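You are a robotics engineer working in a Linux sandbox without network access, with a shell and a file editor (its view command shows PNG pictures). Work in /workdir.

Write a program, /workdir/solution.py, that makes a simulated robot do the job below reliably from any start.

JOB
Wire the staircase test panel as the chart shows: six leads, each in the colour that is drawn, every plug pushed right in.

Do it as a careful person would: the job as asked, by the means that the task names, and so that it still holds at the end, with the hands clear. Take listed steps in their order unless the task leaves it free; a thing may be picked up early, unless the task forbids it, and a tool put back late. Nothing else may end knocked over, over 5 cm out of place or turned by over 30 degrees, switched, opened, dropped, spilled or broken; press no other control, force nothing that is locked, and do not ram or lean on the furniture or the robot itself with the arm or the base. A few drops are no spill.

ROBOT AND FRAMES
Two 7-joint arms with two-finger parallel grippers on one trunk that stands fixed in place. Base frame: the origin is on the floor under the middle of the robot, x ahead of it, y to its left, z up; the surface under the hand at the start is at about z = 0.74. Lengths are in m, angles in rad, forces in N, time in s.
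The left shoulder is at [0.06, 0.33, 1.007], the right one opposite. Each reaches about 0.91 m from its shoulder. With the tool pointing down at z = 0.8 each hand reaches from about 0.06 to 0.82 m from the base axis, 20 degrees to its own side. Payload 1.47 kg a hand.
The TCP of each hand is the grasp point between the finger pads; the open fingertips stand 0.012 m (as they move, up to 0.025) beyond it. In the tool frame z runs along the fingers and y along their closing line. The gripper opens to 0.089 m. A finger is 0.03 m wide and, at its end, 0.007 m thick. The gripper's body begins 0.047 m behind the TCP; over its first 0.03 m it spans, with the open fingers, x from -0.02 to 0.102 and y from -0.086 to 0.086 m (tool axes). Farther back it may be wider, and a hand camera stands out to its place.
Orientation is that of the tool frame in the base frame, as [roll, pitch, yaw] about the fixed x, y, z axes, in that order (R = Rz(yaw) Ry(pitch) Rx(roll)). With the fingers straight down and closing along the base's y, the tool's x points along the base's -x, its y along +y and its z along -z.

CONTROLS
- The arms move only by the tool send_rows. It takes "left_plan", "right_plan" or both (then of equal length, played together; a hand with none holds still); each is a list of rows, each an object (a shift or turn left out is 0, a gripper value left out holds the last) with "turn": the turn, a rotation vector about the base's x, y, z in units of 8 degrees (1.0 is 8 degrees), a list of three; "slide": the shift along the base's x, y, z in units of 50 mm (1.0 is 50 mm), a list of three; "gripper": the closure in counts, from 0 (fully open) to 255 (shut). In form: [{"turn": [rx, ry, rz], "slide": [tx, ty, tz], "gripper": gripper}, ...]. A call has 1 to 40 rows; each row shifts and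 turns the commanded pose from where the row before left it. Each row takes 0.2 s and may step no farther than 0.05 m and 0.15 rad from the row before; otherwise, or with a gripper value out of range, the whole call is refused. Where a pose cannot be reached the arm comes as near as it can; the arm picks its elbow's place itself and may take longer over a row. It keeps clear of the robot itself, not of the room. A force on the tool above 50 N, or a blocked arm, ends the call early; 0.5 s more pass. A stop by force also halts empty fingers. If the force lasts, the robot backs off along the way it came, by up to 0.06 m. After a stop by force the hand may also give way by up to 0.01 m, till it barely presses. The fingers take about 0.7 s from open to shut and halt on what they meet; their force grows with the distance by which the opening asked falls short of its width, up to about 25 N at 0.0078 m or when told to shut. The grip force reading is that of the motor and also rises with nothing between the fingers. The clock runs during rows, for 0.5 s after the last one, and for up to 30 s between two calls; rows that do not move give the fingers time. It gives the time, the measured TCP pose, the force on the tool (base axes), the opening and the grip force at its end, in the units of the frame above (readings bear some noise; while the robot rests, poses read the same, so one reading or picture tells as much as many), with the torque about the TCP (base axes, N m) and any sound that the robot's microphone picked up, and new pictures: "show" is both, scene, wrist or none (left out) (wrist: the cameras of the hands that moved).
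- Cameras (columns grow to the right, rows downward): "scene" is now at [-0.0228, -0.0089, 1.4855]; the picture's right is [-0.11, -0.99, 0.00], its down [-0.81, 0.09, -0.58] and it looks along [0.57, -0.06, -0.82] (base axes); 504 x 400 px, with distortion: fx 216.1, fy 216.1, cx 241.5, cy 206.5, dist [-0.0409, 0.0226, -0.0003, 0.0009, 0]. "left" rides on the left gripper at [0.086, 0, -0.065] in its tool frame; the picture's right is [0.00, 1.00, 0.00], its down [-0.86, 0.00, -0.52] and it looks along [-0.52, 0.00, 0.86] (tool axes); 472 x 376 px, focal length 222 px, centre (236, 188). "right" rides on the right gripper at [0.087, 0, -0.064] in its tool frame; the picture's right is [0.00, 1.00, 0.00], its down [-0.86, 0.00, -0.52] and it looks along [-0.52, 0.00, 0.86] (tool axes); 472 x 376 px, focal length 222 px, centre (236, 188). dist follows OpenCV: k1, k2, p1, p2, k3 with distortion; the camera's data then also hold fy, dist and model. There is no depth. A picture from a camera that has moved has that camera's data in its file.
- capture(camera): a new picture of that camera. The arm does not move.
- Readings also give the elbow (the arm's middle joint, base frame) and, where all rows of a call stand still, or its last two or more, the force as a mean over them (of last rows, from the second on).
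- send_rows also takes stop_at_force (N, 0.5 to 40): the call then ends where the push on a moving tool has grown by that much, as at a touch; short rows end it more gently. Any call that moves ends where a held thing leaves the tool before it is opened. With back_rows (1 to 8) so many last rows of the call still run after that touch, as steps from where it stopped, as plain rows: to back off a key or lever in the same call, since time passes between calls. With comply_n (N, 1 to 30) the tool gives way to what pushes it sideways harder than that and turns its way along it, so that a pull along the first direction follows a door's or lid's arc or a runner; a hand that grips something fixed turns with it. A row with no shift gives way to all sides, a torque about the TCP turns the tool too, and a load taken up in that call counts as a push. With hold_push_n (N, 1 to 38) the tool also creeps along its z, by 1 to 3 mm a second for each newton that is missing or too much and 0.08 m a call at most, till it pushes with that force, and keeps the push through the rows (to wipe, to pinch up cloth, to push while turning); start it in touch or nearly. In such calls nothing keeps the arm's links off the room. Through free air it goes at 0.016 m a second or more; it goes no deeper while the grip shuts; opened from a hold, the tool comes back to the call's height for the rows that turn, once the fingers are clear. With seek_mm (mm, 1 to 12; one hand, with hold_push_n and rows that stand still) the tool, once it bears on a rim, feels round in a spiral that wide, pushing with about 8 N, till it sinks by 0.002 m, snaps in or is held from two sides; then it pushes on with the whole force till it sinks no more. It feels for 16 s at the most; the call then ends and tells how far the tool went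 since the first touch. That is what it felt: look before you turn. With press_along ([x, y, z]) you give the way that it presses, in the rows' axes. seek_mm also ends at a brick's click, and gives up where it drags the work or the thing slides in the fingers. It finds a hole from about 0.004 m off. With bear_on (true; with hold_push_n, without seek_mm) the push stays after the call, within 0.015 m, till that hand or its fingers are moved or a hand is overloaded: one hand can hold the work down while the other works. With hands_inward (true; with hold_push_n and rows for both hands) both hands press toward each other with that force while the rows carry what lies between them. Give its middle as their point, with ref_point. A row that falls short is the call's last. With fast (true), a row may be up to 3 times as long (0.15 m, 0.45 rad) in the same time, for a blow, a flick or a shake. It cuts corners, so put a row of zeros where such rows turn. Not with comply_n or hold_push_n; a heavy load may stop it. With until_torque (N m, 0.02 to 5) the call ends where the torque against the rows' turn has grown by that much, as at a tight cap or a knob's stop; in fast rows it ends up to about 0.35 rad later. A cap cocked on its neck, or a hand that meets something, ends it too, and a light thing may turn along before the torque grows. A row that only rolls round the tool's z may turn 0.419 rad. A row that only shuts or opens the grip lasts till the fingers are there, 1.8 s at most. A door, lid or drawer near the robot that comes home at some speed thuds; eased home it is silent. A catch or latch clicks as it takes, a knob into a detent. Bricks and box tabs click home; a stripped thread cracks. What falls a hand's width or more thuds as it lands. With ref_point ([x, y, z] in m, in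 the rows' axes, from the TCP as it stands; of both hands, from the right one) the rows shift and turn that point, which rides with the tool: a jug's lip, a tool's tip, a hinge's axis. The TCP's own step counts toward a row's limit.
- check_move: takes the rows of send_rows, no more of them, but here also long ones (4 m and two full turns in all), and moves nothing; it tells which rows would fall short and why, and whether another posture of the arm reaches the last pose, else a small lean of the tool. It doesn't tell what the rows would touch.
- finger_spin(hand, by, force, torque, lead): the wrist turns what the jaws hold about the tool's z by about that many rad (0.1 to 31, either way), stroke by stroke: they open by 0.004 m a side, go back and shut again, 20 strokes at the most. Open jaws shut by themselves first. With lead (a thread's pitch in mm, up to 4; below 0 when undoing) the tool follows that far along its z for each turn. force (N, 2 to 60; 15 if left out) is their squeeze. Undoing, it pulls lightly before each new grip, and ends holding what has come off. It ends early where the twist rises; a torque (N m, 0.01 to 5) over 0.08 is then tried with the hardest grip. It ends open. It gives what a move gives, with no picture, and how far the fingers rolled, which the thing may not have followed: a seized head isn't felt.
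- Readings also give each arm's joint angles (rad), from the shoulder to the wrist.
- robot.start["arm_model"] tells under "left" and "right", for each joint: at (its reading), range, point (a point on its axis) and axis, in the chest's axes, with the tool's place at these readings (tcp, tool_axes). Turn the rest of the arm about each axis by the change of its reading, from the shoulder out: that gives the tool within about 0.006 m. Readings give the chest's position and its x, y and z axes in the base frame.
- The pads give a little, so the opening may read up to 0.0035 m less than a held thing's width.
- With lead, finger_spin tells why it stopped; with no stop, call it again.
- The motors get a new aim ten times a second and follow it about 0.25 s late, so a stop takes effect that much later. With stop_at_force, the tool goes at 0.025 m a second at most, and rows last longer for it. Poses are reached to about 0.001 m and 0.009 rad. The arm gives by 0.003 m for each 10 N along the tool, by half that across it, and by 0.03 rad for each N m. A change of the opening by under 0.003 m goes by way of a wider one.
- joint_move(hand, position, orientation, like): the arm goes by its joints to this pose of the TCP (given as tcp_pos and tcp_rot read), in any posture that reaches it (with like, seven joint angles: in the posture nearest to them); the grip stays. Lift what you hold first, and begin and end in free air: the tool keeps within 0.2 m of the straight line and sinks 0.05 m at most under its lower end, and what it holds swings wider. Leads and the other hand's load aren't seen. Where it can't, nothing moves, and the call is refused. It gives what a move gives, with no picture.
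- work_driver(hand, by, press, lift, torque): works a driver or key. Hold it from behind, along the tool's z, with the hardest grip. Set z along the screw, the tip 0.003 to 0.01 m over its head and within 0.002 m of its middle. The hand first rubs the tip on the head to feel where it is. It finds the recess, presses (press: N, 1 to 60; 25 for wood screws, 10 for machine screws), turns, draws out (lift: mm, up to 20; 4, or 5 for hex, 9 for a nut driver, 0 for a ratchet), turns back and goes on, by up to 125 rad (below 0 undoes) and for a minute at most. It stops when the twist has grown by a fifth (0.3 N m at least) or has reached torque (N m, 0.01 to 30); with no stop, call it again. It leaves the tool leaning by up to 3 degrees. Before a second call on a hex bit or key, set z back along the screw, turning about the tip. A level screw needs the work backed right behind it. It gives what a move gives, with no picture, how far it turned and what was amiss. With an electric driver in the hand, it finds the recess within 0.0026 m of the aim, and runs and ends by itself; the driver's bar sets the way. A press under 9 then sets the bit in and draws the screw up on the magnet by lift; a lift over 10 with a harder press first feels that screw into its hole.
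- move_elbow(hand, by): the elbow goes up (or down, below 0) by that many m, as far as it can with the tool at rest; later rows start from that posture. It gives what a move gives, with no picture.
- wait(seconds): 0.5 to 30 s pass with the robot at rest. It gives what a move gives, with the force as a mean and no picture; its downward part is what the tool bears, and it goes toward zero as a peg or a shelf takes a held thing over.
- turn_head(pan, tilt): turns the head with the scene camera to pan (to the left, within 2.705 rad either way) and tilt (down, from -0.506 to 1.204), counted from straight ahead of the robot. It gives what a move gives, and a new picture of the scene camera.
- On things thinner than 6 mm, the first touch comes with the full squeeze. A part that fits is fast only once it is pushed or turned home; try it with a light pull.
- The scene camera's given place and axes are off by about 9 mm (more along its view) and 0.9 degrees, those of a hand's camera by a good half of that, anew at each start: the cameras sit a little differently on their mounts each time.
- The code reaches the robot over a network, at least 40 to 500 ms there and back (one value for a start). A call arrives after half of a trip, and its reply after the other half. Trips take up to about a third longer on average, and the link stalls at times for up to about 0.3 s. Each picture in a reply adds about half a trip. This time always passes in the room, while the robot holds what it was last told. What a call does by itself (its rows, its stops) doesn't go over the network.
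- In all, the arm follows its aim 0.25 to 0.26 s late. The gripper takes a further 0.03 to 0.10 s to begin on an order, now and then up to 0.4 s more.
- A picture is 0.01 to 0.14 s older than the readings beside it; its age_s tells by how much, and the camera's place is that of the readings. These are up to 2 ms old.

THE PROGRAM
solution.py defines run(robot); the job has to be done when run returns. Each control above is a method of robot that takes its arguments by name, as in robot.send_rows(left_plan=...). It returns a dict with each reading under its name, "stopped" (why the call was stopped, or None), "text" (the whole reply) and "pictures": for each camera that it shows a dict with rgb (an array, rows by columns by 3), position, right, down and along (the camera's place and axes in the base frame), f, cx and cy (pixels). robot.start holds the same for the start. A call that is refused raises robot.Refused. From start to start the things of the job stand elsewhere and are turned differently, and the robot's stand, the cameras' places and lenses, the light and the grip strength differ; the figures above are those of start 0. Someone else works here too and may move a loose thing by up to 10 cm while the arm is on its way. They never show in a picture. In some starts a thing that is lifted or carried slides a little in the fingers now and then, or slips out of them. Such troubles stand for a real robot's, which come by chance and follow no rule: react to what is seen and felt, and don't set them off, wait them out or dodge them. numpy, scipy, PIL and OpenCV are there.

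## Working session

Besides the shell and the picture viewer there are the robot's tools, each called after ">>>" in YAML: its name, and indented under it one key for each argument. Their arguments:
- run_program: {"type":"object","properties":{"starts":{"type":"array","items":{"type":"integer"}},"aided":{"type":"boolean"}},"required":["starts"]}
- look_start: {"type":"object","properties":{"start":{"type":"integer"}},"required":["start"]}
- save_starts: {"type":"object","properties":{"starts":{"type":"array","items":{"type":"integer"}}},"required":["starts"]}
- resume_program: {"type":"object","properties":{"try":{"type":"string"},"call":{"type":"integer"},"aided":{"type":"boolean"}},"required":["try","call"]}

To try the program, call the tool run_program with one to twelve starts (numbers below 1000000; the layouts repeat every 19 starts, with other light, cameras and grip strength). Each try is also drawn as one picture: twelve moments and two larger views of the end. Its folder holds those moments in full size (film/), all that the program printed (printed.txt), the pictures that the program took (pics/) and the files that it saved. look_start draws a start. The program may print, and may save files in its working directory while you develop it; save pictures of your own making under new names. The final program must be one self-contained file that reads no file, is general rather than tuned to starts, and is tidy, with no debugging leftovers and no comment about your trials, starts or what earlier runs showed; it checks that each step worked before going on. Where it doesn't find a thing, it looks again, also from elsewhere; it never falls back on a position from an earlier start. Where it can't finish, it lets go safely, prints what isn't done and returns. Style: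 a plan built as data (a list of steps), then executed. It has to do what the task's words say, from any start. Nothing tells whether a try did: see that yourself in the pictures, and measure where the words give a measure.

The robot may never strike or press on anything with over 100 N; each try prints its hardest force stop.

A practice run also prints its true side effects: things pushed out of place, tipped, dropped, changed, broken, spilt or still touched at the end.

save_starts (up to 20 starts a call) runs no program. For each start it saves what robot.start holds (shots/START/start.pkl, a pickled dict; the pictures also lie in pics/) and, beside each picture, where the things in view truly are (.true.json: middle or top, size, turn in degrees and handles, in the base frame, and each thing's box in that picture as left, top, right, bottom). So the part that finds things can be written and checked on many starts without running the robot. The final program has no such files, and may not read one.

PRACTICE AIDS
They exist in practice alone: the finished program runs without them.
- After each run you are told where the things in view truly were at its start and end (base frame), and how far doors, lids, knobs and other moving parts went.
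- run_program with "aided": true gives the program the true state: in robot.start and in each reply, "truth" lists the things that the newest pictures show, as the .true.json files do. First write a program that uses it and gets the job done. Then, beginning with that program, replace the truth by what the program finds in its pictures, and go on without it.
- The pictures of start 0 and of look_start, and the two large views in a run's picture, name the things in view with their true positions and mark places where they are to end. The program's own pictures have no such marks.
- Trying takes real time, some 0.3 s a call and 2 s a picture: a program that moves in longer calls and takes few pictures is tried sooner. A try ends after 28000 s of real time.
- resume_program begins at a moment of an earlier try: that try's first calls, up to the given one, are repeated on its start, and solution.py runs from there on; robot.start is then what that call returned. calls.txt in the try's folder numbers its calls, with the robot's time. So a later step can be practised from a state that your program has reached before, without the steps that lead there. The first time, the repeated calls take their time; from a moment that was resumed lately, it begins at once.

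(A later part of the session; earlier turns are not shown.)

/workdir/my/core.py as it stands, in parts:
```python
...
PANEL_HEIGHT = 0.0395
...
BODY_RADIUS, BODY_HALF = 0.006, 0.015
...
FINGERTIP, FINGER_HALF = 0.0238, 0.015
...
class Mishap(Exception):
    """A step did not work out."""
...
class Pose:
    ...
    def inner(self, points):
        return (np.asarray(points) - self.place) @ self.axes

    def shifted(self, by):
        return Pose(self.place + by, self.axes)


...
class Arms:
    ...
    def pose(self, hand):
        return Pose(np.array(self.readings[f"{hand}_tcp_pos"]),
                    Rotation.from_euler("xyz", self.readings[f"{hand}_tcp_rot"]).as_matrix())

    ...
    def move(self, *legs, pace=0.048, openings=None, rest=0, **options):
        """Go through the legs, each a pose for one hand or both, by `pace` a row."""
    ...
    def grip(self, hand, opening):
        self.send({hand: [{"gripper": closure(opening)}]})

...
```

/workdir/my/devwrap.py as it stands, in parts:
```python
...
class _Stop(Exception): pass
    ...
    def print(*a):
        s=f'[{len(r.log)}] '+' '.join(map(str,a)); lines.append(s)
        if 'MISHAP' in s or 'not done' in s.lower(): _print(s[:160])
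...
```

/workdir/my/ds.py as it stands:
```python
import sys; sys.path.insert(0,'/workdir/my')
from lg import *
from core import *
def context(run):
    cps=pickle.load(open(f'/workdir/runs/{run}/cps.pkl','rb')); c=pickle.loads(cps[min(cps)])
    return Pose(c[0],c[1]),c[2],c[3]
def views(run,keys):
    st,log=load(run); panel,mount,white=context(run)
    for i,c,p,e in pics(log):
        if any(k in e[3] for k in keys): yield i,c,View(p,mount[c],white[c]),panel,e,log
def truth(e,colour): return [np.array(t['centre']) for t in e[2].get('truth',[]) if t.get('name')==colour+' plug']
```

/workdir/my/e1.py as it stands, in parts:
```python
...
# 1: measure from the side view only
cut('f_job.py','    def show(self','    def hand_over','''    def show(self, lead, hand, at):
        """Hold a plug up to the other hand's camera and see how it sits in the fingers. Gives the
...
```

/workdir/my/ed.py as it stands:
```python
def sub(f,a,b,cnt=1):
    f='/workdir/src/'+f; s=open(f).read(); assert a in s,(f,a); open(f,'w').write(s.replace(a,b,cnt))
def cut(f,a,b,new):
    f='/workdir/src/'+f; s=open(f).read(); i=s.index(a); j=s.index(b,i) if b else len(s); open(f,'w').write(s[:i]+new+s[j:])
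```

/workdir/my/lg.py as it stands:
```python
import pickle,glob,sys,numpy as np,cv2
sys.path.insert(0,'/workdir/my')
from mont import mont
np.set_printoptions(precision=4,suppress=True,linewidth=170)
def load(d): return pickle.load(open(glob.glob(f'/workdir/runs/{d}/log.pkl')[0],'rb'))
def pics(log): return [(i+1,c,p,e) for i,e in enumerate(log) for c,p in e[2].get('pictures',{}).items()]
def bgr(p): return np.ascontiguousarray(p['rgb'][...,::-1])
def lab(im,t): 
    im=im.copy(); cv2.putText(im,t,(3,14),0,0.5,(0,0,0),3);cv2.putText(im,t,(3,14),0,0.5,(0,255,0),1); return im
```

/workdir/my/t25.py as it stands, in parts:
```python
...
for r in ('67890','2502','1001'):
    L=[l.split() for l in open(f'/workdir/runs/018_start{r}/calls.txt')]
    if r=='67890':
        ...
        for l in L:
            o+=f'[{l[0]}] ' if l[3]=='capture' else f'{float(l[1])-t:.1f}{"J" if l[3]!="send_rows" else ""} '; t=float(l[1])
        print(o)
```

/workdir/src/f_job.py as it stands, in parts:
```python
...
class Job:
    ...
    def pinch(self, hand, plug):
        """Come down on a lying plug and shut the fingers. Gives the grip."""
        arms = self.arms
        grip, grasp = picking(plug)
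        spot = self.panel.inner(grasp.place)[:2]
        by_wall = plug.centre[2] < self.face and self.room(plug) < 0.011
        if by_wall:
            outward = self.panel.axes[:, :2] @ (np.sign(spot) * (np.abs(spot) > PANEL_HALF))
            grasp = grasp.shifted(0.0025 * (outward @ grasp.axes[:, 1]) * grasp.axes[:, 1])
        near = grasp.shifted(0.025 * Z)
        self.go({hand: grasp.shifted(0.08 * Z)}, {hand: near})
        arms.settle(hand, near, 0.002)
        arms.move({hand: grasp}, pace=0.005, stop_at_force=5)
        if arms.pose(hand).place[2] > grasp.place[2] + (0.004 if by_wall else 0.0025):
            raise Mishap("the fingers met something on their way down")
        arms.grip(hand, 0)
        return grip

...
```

>>> run_program:
  starts: [67890,4003,23456,56789]
  aided: true

```text
start 67890: the program ran to its end; ended at 590 s after 292 calls; force stops 1, the hardest at 50 N; side effects: none; picture: runs/021_start67890/film.png
truly, at the start (base frame, m): red test lead middle [0.538, 0.3, 0.754]; red plug middle [0.393, 0.314, 0.758], turned -90.0 degrees; red plug middle [0.448, 0.28, 0.758], turned -90.0 degrees; red test lead middle [0.539, -0.34, 0.754]; red plug middle [0.394, -0.326, 0.758], turned -90.0 degrees; red plug middle [0.449, -0.36, 0.758], turned -90.0 degrees; yellow test lead middle [0.538, 0.168, 0.754]; yellow plug middle [0.393, 0.182, 0.758], turned -90.0 degrees; yellow plug middle [0.448, 0.148, 0.758], turned -90.0 degrees; yellow test lead middle [0.538, -0.404, 0.754]; yellow plug middle [0.394, -0.39, 0.758], turned -90.0 degrees; yellow plug middle [0.449, -0.424, 0.758], turned -90.0 degrees; blue test lead middle [0.538, 0.234, 0.754]; blue plug middle [0.393, 0.248, 0.758], turned -90.0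 degrees; blue plug middle [0.448, 0.214, 0.758], turned -90.0 degrees; black test lead middle [0.539, -0.274, 0.754]
truly, at the end (base frame, m): red test lead middle [0.558, 0.024, 0.839]; red plug middle [0.462, 0.0, 0.804], turned -134.0 degrees; red plug middle [0.512, 0.035, 0.803], turned -90.0 degrees; red test lead middle [0.504, 0.022, 0.86]; red plug middle [0.512, 0.085, 0.803], turned -90.0 degrees; red plug middle [0.447, 0.085, 0.804], turned 0.0 degrees; yellow test lead middle [0.577, -0.122, 0.828]; yellow plug middle [0.512, -0.045, 0.804], turned -135.0 degrees; yellow plug middle [0.512, -0.15, 0.804], turned -89.0 degrees; yellow test lead middle [0.53, -0.121, 0.844]; yellow plug middle [0.462, -0.045, 0.803], turned -91.0 degrees; yellow plug middle [0.462, -0.15, 0.804], turned 0.0 degrees; blue test lead middle [0.501, -0.182, 0.855]; blue plug middle [0.397, -0.195, 0.804], turned -135.0 degrees; blue plug middle [0.462, -0.195, 0.804], turned -90.0 degrees; black test lead middle [0.464, -0.005, 0.86]
real 1018 cpu 27 began 20:27:13

start 4003: the program ran to its end; ended at 612 s after 286 calls; force stops 0; side effects: none; picture: runs/021_start4003/film.png
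truly, at the start (base frame, m): red test lead middle [0.538, 0.3, 0.754]; red plug middle [0.393, 0.314, 0.758], turned -90.0 degrees; red plug middle [0.448, 0.28, 0.758], turned -90.0 degrees; red test lead middle [0.539, -0.34, 0.754]; red plug middle [0.394, -0.326, 0.758], turned -90.0 degrees; red plug middle [0.449, -0.36, 0.758], turned -90.0 degrees; yellow test lead middle [0.538, 0.168, 0.754]; yellow plug middle [0.393, 0.182, 0.758], turned -90.0 degrees; yellow plug middle [0.448, 0.148, 0.758], turned -90.0 degrees; yellow test lead middle [0.538, -0.404, 0.754]; yellow plug middle [0.394, -0.39, 0.758], turned -90.0 degrees; yellow plug middle [0.449, -0.424, 0.758], turned -90.0 degrees; blue test lead middle [0.538, 0.234, 0.754]; blue plug middle [0.393, 0.248, 0.758], turned -90.0 degrees; blue plug middle [0.448, 0.214, 0.758], turned -90.0 degrees; black test lead middle [0.539, -0.274, 0.754]
truly, at the end (base frame, m): red test lead middle [0.558, 0.021, 0.84]; red plug middle [0.462, 0.0, 0.804], turned -136.0 degrees; red plug middle [0.512, 0.035, 0.803], turned -90.0 degrees; red test lead middle [0.503, 0.022, 0.86]; red plug middle [0.512, 0.085, 0.804], turned -90.0 degrees; red plug middle [0.447, 0.085, 0.804], turned 1.0 degrees; yellow test lead middle [0.577, -0.121, 0.827]; yellow plug middle [0.512, -0.045, 0.804], turned -135.0 degrees; yellow plug middle [0.512, -0.15, 0.804], turned -89.0 degrees; yellow test lead middle [0.53, -0.121, 0.844]; yellow plug middle [0.462, -0.045, 0.804], turned -91.0 degrees; yellow plug middle [0.462, -0.15, 0.803], turned -3.0 degrees; blue test lead middle [0.502, -0.186, 0.847]; blue plug middle [0.397, -0.195, 0.804], turned -136.0 degrees; blue plug middle [0.462, -0.195, 0.803], turned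 -90.0 degrees; black test lead middle [0.465, -0.006, 0.859]
real 1054 cpu 29 began 20:27:13

start 23456: the program ran to its end; ended at 557 s after 286 calls; force stops 0; side effects: none; picture: runs/021_start23456/film.png
truly, at the start (base frame, m): red test lead middle [0.638, 0.3, 0.754]; red plug middle [0.493, 0.314, 0.758], turned -90.0 degrees; red plug middle [0.548, 0.28, 0.758], turned -90.0 degrees; red test lead middle [0.639, -0.34, 0.754]; red plug middle [0.494, -0.326, 0.758], turned -90.0 degrees; red plug middle [0.549, -0.36, 0.758], turned -90.0 degrees; yellow test lead middle [0.638, 0.168, 0.754]; yellow plug middle [0.493, 0.182, 0.758], turned -90.0 degrees; yellow plug middle [0.548, 0.148, 0.758], turned -90.0 degrees; yellow test lead middle [0.638, -0.404, 0.754]; yellow plug middle [0.494, -0.39, 0.758], turned -90.0 degrees; yellow plug middle [0.549, -0.424, 0.758], turned -90.0 degrees; blue test lead middle [0.638, 0.234, 0.754]; blue plug middle [0.493, 0.248, 0.758], turned -90.0 degrees; blue plug middle [0.548, 0.214, 0.758], turned -90.0 degrees; black test lead middle [0.639, -0.274, 0.754]
truly, at the end (base frame, m): red test lead middle [0.652, -0.002, 0.832]; red plug middle [0.562, 0.0, 0.804], turned -136.0 degrees; red plug middle [0.612, 0.035, 0.804], turned -135.0 degrees; red test lead middle [0.616, 0.032, 0.866]; red plug middle [0.612, 0.085, 0.803], turned -90.0 degrees; red plug middle [0.547, 0.085, 0.804], turned -1.0 degrees; yellow test lead middle [0.678, -0.124, 0.833]; yellow plug middle [0.612, -0.045, 0.803], turned -135.0 degrees; yellow plug middle [0.612, -0.15, 0.804], turned -90.0 degrees; yellow test lead middle [0.625, -0.11, 0.831]; yellow plug middle [0.562, -0.045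, 0.803], turned -91.0 degrees; yellow plug middle [0.562, -0.15, 0.803], turned 74.0 degrees; blue test lead middle [0.601, -0.186, 0.841]; blue plug middle [0.497, -0.195, 0.804], turned -135.0 degrees; blue plug middle [0.562, -0.195, 0.804], turned -90.0 degrees; black test lead middle [0.562, -0.018, 0.861]
real 962 cpu 29 began 20:27:13

start 56789: the program ran to its end; ended at 658 s after 308 calls; force stops 0; side effects: none; picture: runs/021_start56789/film.png
truly, at the start (base frame, m): red test lead middle [0.588, 0.3, 0.754]; red plug middle [0.443, 0.314, 0.758], turned -90.0 degrees; red plug middle [0.498, 0.28, 0.758], turned -90.0 degrees; red test lead middle [0.589, -0.34, 0.754]; red plug middle [0.444, -0.326, 0.758], turned -90.0 degrees; red plug middle [0.499, -0.36, 0.758], turned -90.0 degrees; yellow test lead middle [0.588, 0.168, 0.754]; yellow plug middle [0.443, 0.182, 0.758], turned -90.0 degrees; yellow plug middle [0.498, 0.148, 0.758], turned -90.0 degrees; yellow test lead middle [0.588, -0.404, 0.754]; yellow plug middle [0.444, -0.39, 0.758], turned -90.0 degrees; yellow plug middle [0.499, -0.424, 0.758], turned -90.0 degrees; blue test lead middle [0.588, 0.234, 0.754]; blue plug middle [0.443, 0.248, 0.758], turned -90.0 degrees; blue plug middle [0.498, 0.214, 0.758], turned -90.0 degrees; black test lead middle [0.589, -0.274, 0.754]
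truly, at the end (base frame, m): red test lead middle [0.608, 0.026, 0.84]; red plug middle [0.512, 0.0, 0.804], turned -134.0 degrees; red plug middle [0.562, 0.035, 0.804], turned -90.0 degrees; red test lead middle [0.554, 0.022, 0.86]; red plug middle [0.562, 0.085, 0.803], turned -90.0 degrees; red plug middle [0.497, 0.085, 0.804], turned -10.0 degrees; yellow test lead middle [0.628, -0.123, 0.83]; yellow plug middle [0.562, -0.045, 0.804], turned -149.0 degrees; yellow plug middle [0.562, -0.15, 0.804], turned -91.0 degrees; yellow test lead middle [0.58, -0.119, 0.857]; yellow plug middle [0.512, -0.045, 0.803], turned -91.0 degrees; yellow plug middle [0.512, -0.15, 0.804], turned 29.0 degrees; blue test lead middle [0.551, -0.185, 0.856]; blue plug middle [0.447, -0.195, 0.804], turned -136.0 degrees; blue plug middle [0.512, -0.195, 0.804], turned -91.0 degrees; black test lead middle [0.515, -0.006, 0.86]
real 1049 cpu 25 began 20:27:13
```

```bash
cd /workdir/my && export OMP_NUM_THREADS=1 OPENBLAS_NUM_THREADS=1 && cat > t26.py <<'E'
from ds import *
import re
for d in sorted(glob.glob('/workdir/runs/021_*')+glob.glob('/workdir/runs/017_*')):
    run=d.split('/')[-1]; st,log=load(run); panel,_,_=context(run)
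    for i,e in enumerate(log):
        if 'limit' in str(e[2].get('stopped')): print('   LIMIT',i+1,e[3],e[2]['stopped'][:200])
    D=[]
    for i,e in enumerate(log):
        if 'pinch' in e[3] and 'stop_at_force' in e[1]:
            h='left' if 'left_plan' in e[1] else 'right'; z0=panel.place[2]-PANEL_HEIGHT+BODY_RADIUS+FINGERTIP-0.005
            D.append(f"{(e[2][h+'_tcp_pos'][2]-z0)*1e3:.1f}{'S' if e[2]['stopped'] else ''}")
    P=[re.findall(r'-?\d+\.\d*',l.split('push')[1])[2]+('' if 'snap' in l else '!') for l in open(d+'/out.txt') if ' push ' in l]
    print(run[9:],round(panel.place[2],4),*D,'|',*[p[1:] for p in P])
E
python t26.py
```

```text
100 0.7914 2.4S 1.5 0.5 0.5 2.0 0.5 0.7 0.3S 1.5 0.7 0.3S 0.8 | 17.2 16.8 15.2 15.7 16.3 16.4 15.2 15.6 15.1 15.3 16.1 16.5
115 0.7913 2.7S 0.6S 0.6S 0.7 0.9 0.5 0.6S 0.7S 0.8S 0.5 0.8 0.8 | 16.6 16. 15.2 15.1 16.5 15.7 15.3 15.6 14.8 10.3! 15.1 15.8 16.2
116 0.7917 2.3S 0.6 0.2 0.8 0.6 0.2 0.3S 0.1S 0.8 0.4S 0.2 0.2S | 16.9 16.1 15.4 15.5 16.2 15.9 15.1 17. 16. 15.5 16.6 16.3
117 0.7916 2.3S 0.4 0.2 0.7 0.4S 0.4 0.5 0.4S 0.2S 0.5S 1.3 0.2 | 17.3 16.2 15.5 16. 16.7 16. 16.3 16.1 17.6 15.7 16. 15.3
118 0.7916 2.2S 1.5 0.5 0.4 1.4 1.7 1.2 0.5 1.0 2.0 1.6 1.5 | 16.5 16.3 15.8 16.2 15.7 16.4 15.9 16. 15.6 15.5 16. 15.7
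139 0.7918 2.2S 0.3 0.1 0.5 0.1S 0.2S 1.4 0.1 1.2 0.2 -0.1 0.0 | 16.3 16. 14.6! 17.2 16. 15.5 15.9 16.6 16.4 15.7 15.7 15.6 15.6
143 0.7918 2.2 0.0 0.1S 0.0 0.9 0.2 0.2 0.2S 0.4 0.6 2.2 -0.1S | 16.9 16.2 16.1 10.5! 16.1 16.8 15.9 15.9 16. 15.8 15.7 16.6 16.4
150 0.7917 2.2S 0.4 0.1 0.3S 0.2 0.3S 0.5S 0.1 0.3S 0.3 0.2 0.3 | 16.6 16.2 16. 15.9 16.4 16.2 15.9 17.7 16.2 16.3 16.5 16.7
23456 0.7913 2.9S 0.7S 0.6 0.8 0.6 0.7 0.7S 0.7 0.7 0.7S 0.8S 0.7 | 16.4 15.9 15.8 15.8 16.3 15.8 16. 15.8 16.5 15.8 16.3 16.1
4003 0.7913 2.8S 0.7 0.6 0.5S 0.7S 0.6 0.7 0.6S 0.7S 0.9 0.8 0.6 | 16.2 15.8 15.7 15.5 16.4 16. 15.6 16.2 15.2 15. 16.5 16.1
56789 0.7916 2.5S 0.4S 0.2S 0.4 2.2 0.5 0.4S 0.3 0.4S 1.1 0.5 0.4S | 16.6 15.8 15.9 15.6 15.5 15.8 16.2 16.1 15.8 12.1! 16.7 15.9 16.1
   LIMIT 27 ['pick', 'pinch', 'move', 'send'] stopped in row 5 (left hand): the force on the tool passed its limit at 50 N (the readings are from after the stop); the commanded pose is now the measured one
67890 0.7916 2.5S 0.3 0.2S 0.2 0.4 0.6 0.3S 0.4 0.2S 0.3 0.2 0.3S | 17.4 16.3 16.6 16.1 15.7 16.1 16.2 16.3 15.7 16. 16.4 16.2
```

```bash
cd /workdir/my && export OMP_NUM_THREADS=1 OPENBLAS_NUM_THREADS=1 && cat > t27.py <<'E'
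from ds import *
for run in ('021_start67890','017_start118','021_start56789','017_start143','017_start100'):
    st,log=load(run); panel,_,_=context(run)
    for i,e in enumerate(log):
        if 'pinch' in e[3] and 'stop_at_force' in e[1]:
            h='left' if 'left_plan' in e[1] else 'right'; z0=panel.place[2]-PANEL_HEIGHT+BODY_RADIUS+FINGERTIP-0.005
            if e[2][h+'_tcp_pos'][2]-z0>0.0016:
                print(run[9:],i+1,h[0],(panel.inner(e[2][h+'_tcp_pos'])[:2]*1e3).round(),*[f"| {x[3][2][:6]} z{(x[2][h+'_tcp_pos'][2]-z0)*1e3:.1f} F{np.round(x[2][h+'_force']).astype(int).tolist()} w{x[2][h+'_grip_width']*1e3:.0f}" for x in log[i-1:i+2]])
st,log=load('021_start67890'); cv2.imwrite('m.png',cv2.resize(bgr([p for i,c,p,e in pics(log) if i<27][-1])[:260,100:400],None,fx=2.5,fy=2.5,interpolation=cv2.INTER_CUBIC))
E
python t27.py
```

```text
67890 27 l [-32. 207.] | move z25.1 F[0, 0, 0] w22 | move z2.5 F[0, 0, -1] w22 | grip z2.5 F[0, 0, 0] w12
118 26 l [-35. 205.] | move z25.3 F[1, 0, 0] w22 | move z2.2 F[-1, 0, 0] w22 | grip z2.4 F[-1, 0, 0] w12
118 128 l [-92. 382.] | move z26.4 F[0, -1, 0] w22 | move z1.7 F[0, 0, 0] w22 | grip z0.9 F[0, 0, -2] w12
118 220 r [ -36. -249.] | move z25.3 F[-1, 0, 0] w22 | move z2.0 F[0, -1, -1] w22 | grip z2.1 F[1, 0, 0] w12
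56789 28 l [-34. 205.] | settle z24.8 F[1, 0, 0] w22 | move z2.5 F[0, 0, 1] w22 | grip z2.6 F[0, 1, 0] w12
56789 123 l [-36. 333.] | settle z26.4 F[0, -1, 0] w22 | move z2.2 F[0, -1, 0] w22 | grip z2.4 F[1, 1, 0] w12
143 27 l [-33. 206.] | move z25.7 F[0, 0, 0] w22 | move z2.2 F[0, 0, 2] w22 | grip z2.0 F[0, -2, 2] w12
143 249 l [-35. 269.] | settle z26.2 F[0, 0, 0] w22 | move z2.2 F[0, -1, 0] w22 | grip z1.8 F[0, 1, 2] w12
100 27 l [-34. 206.] | settle z25.3 F[0, 0, 0] w22 | move z2.4 F[0, 0, 0] w22 | grip z2.6 F[1, 0, 0] w12
100 116 l [-36. 335.] | settle z25.5 F[0, -1, 0] w22 | move z2.0 F[-1, 1, 0] w22 | grip z2.1 F[0, 0, 0] w12
```

View /workdir/my/m.png

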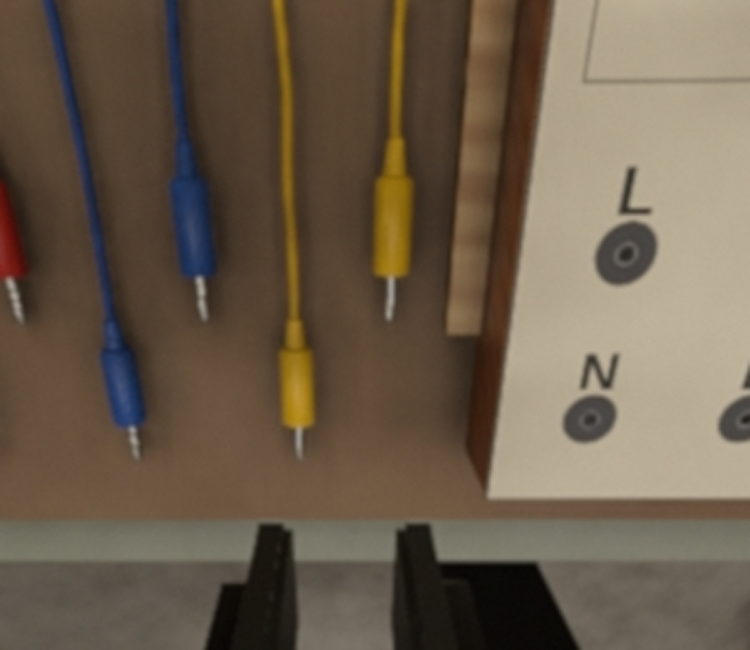

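```bash
cd /workdir/my && python - <<'E'
from ed import *
cut('f_job.py','        arms.move({hand: grasp}, pace=0.005','        arms.grip(hand, 0)\n        return grip','''        touched = (arms.move({hand: grasp.shifted(0.006 * Z)}, pace=0.005, stop_at_force=5)
                   or arms.move({hand: grasp}, pace=0.001, stop_at_force=5))
        if touched and arms.pose(hand).place[2] > grasp.place[2] + (0.0045 if by_wall else 0.003):
            raise Mishap("the fingers met something on their way down")
''')
for r,k in (('4003',9+8*3+7),('45678',9+8*3+7),('23456',9+8*4+7)):
    L=[l.split() for l in open(f'/workdir/runs/018_start{r}/calls.txt')]; t=0;o='';n=0
    for l in L:
        n+=l[3]=='capture'
        if k<=n<k+4: o+=f'[{l[0]}] ' if l[3]=='capture' else f'{float(l[1])-t:.1f}{"J" if l[3]!="send_rows" else ""} '
        t=float(l[1])
    print(r,o)
E
cat > t28.py <<'E'
from ds import *
import re
for d in sorted(glob.glob('/workdir/runs/021_*')+glob.glob('/workdir/runs/017_*')):
    run=d.split('/')[-1]; st,log=load(run); panel,_,_=context(run); o=[]
    for i,e in enumerate(log):
        if 'seek_mm' in e[1]:
            h='left' if 'left_plan' in e[1] else 'right'
            c=max(k for k in range(i) if log[k][0]=='capture'); tcp=np.array(log[c-1][2][h+'_tcp_pos'])
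            T=[t for t in log[c][2].get('truth',[]) if 'plug' in t['name'] and np.linalg.norm(t['centre']-tcp)<0.04]
            o.append((f"{min(T[0]['tilt'],180-T[0]['tilt']):.0f}" if T else '?')+f"/{e[2]['time_s']-log[i-1][2]['time_s']:.0f}"+('' if e[2].get('heard') else '!'))
    print(run[9:].ljust(6),*[x.ljust(6) for x in o])
E
OMP_NUM_THREADS=1 python t28.py
```

```text
4003 [185] 2.6 [187] 1.2 3.4 3.1 2.2 2.3 1.1 2.3 2.5 [196] 2.6 [198] 1.2 5.1 1.1 7.1 3.0 
45678 [189] 1.9 [191] 1.1 0.8 7.9 3.0 2.2 1.4 1.3 2.3 2.4 [201] 1.7 [203] 1.1 0.8 3.4 1.1 6.8 2.2 
23456 [234] 1.7 [236] 1.0 3.9 3.0 2.2 1.3 0.8 2.2 2.2 [245] 1.9 [247] 1.0 0.8 3.5 1.0 6.8 2.8 
100    1/5    2/5    1/5    1/5    0/5    1/8    1/4    1/9    ?/5    ?/5    0/6    1/5   
115    0/9    1/5    1/12   1/5    1/10   2/5    1/5    2/5    ?/4    ?/3!   2/4    0/5   
116    3/4    1/5    1/5    1/5    1/5    1/5    1/5    0/5    ?/5    ?/5    1/6    0/5   
117    0/14   0/5    1/5    1/5    1/12   1/3    0/11   1/5    ?/16   ?/5    0/5    1/5   
118    0/5    1/5    0/5    0/5    1/5    1/5    1/5    0/5    ?/5    ?/5    0/5    4/4   
139    0/5    1/8    1/18!  0/5    2/5    0/8    2/5    1/5    ?/5    ?/6    1/7    1/5   
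143    1/5    1/5    0/5    5/7!   0/5    1/5    1/5    0/5    ?/11   ?/5    0/11   4/6   
150    1/4    1/5    0/7    1/5    1/5    0/5    2/6    0/5    ?/13   ?/5    0/5    1/5   
23456  2/5    1/5    0/5    0/5    0/5    1/5    1/5    2/5    ?/11   ?/4    0/5    2/5   
4003   0/5    1/5    2/12   1/5    0/12   0/5    1/5    1/12   ?/5    ?/9    2/14   0/5   
56789  1/5    1/6    1/5    1/5    0/5    1/5    1/12   1/8    ?/5    ?/4!   0/5    2/5   
67890  0/5    1/11   1/5    0/5    1/5    1/10   2/5    1/5    ?/6    ?/5    1/5    1/5   
```

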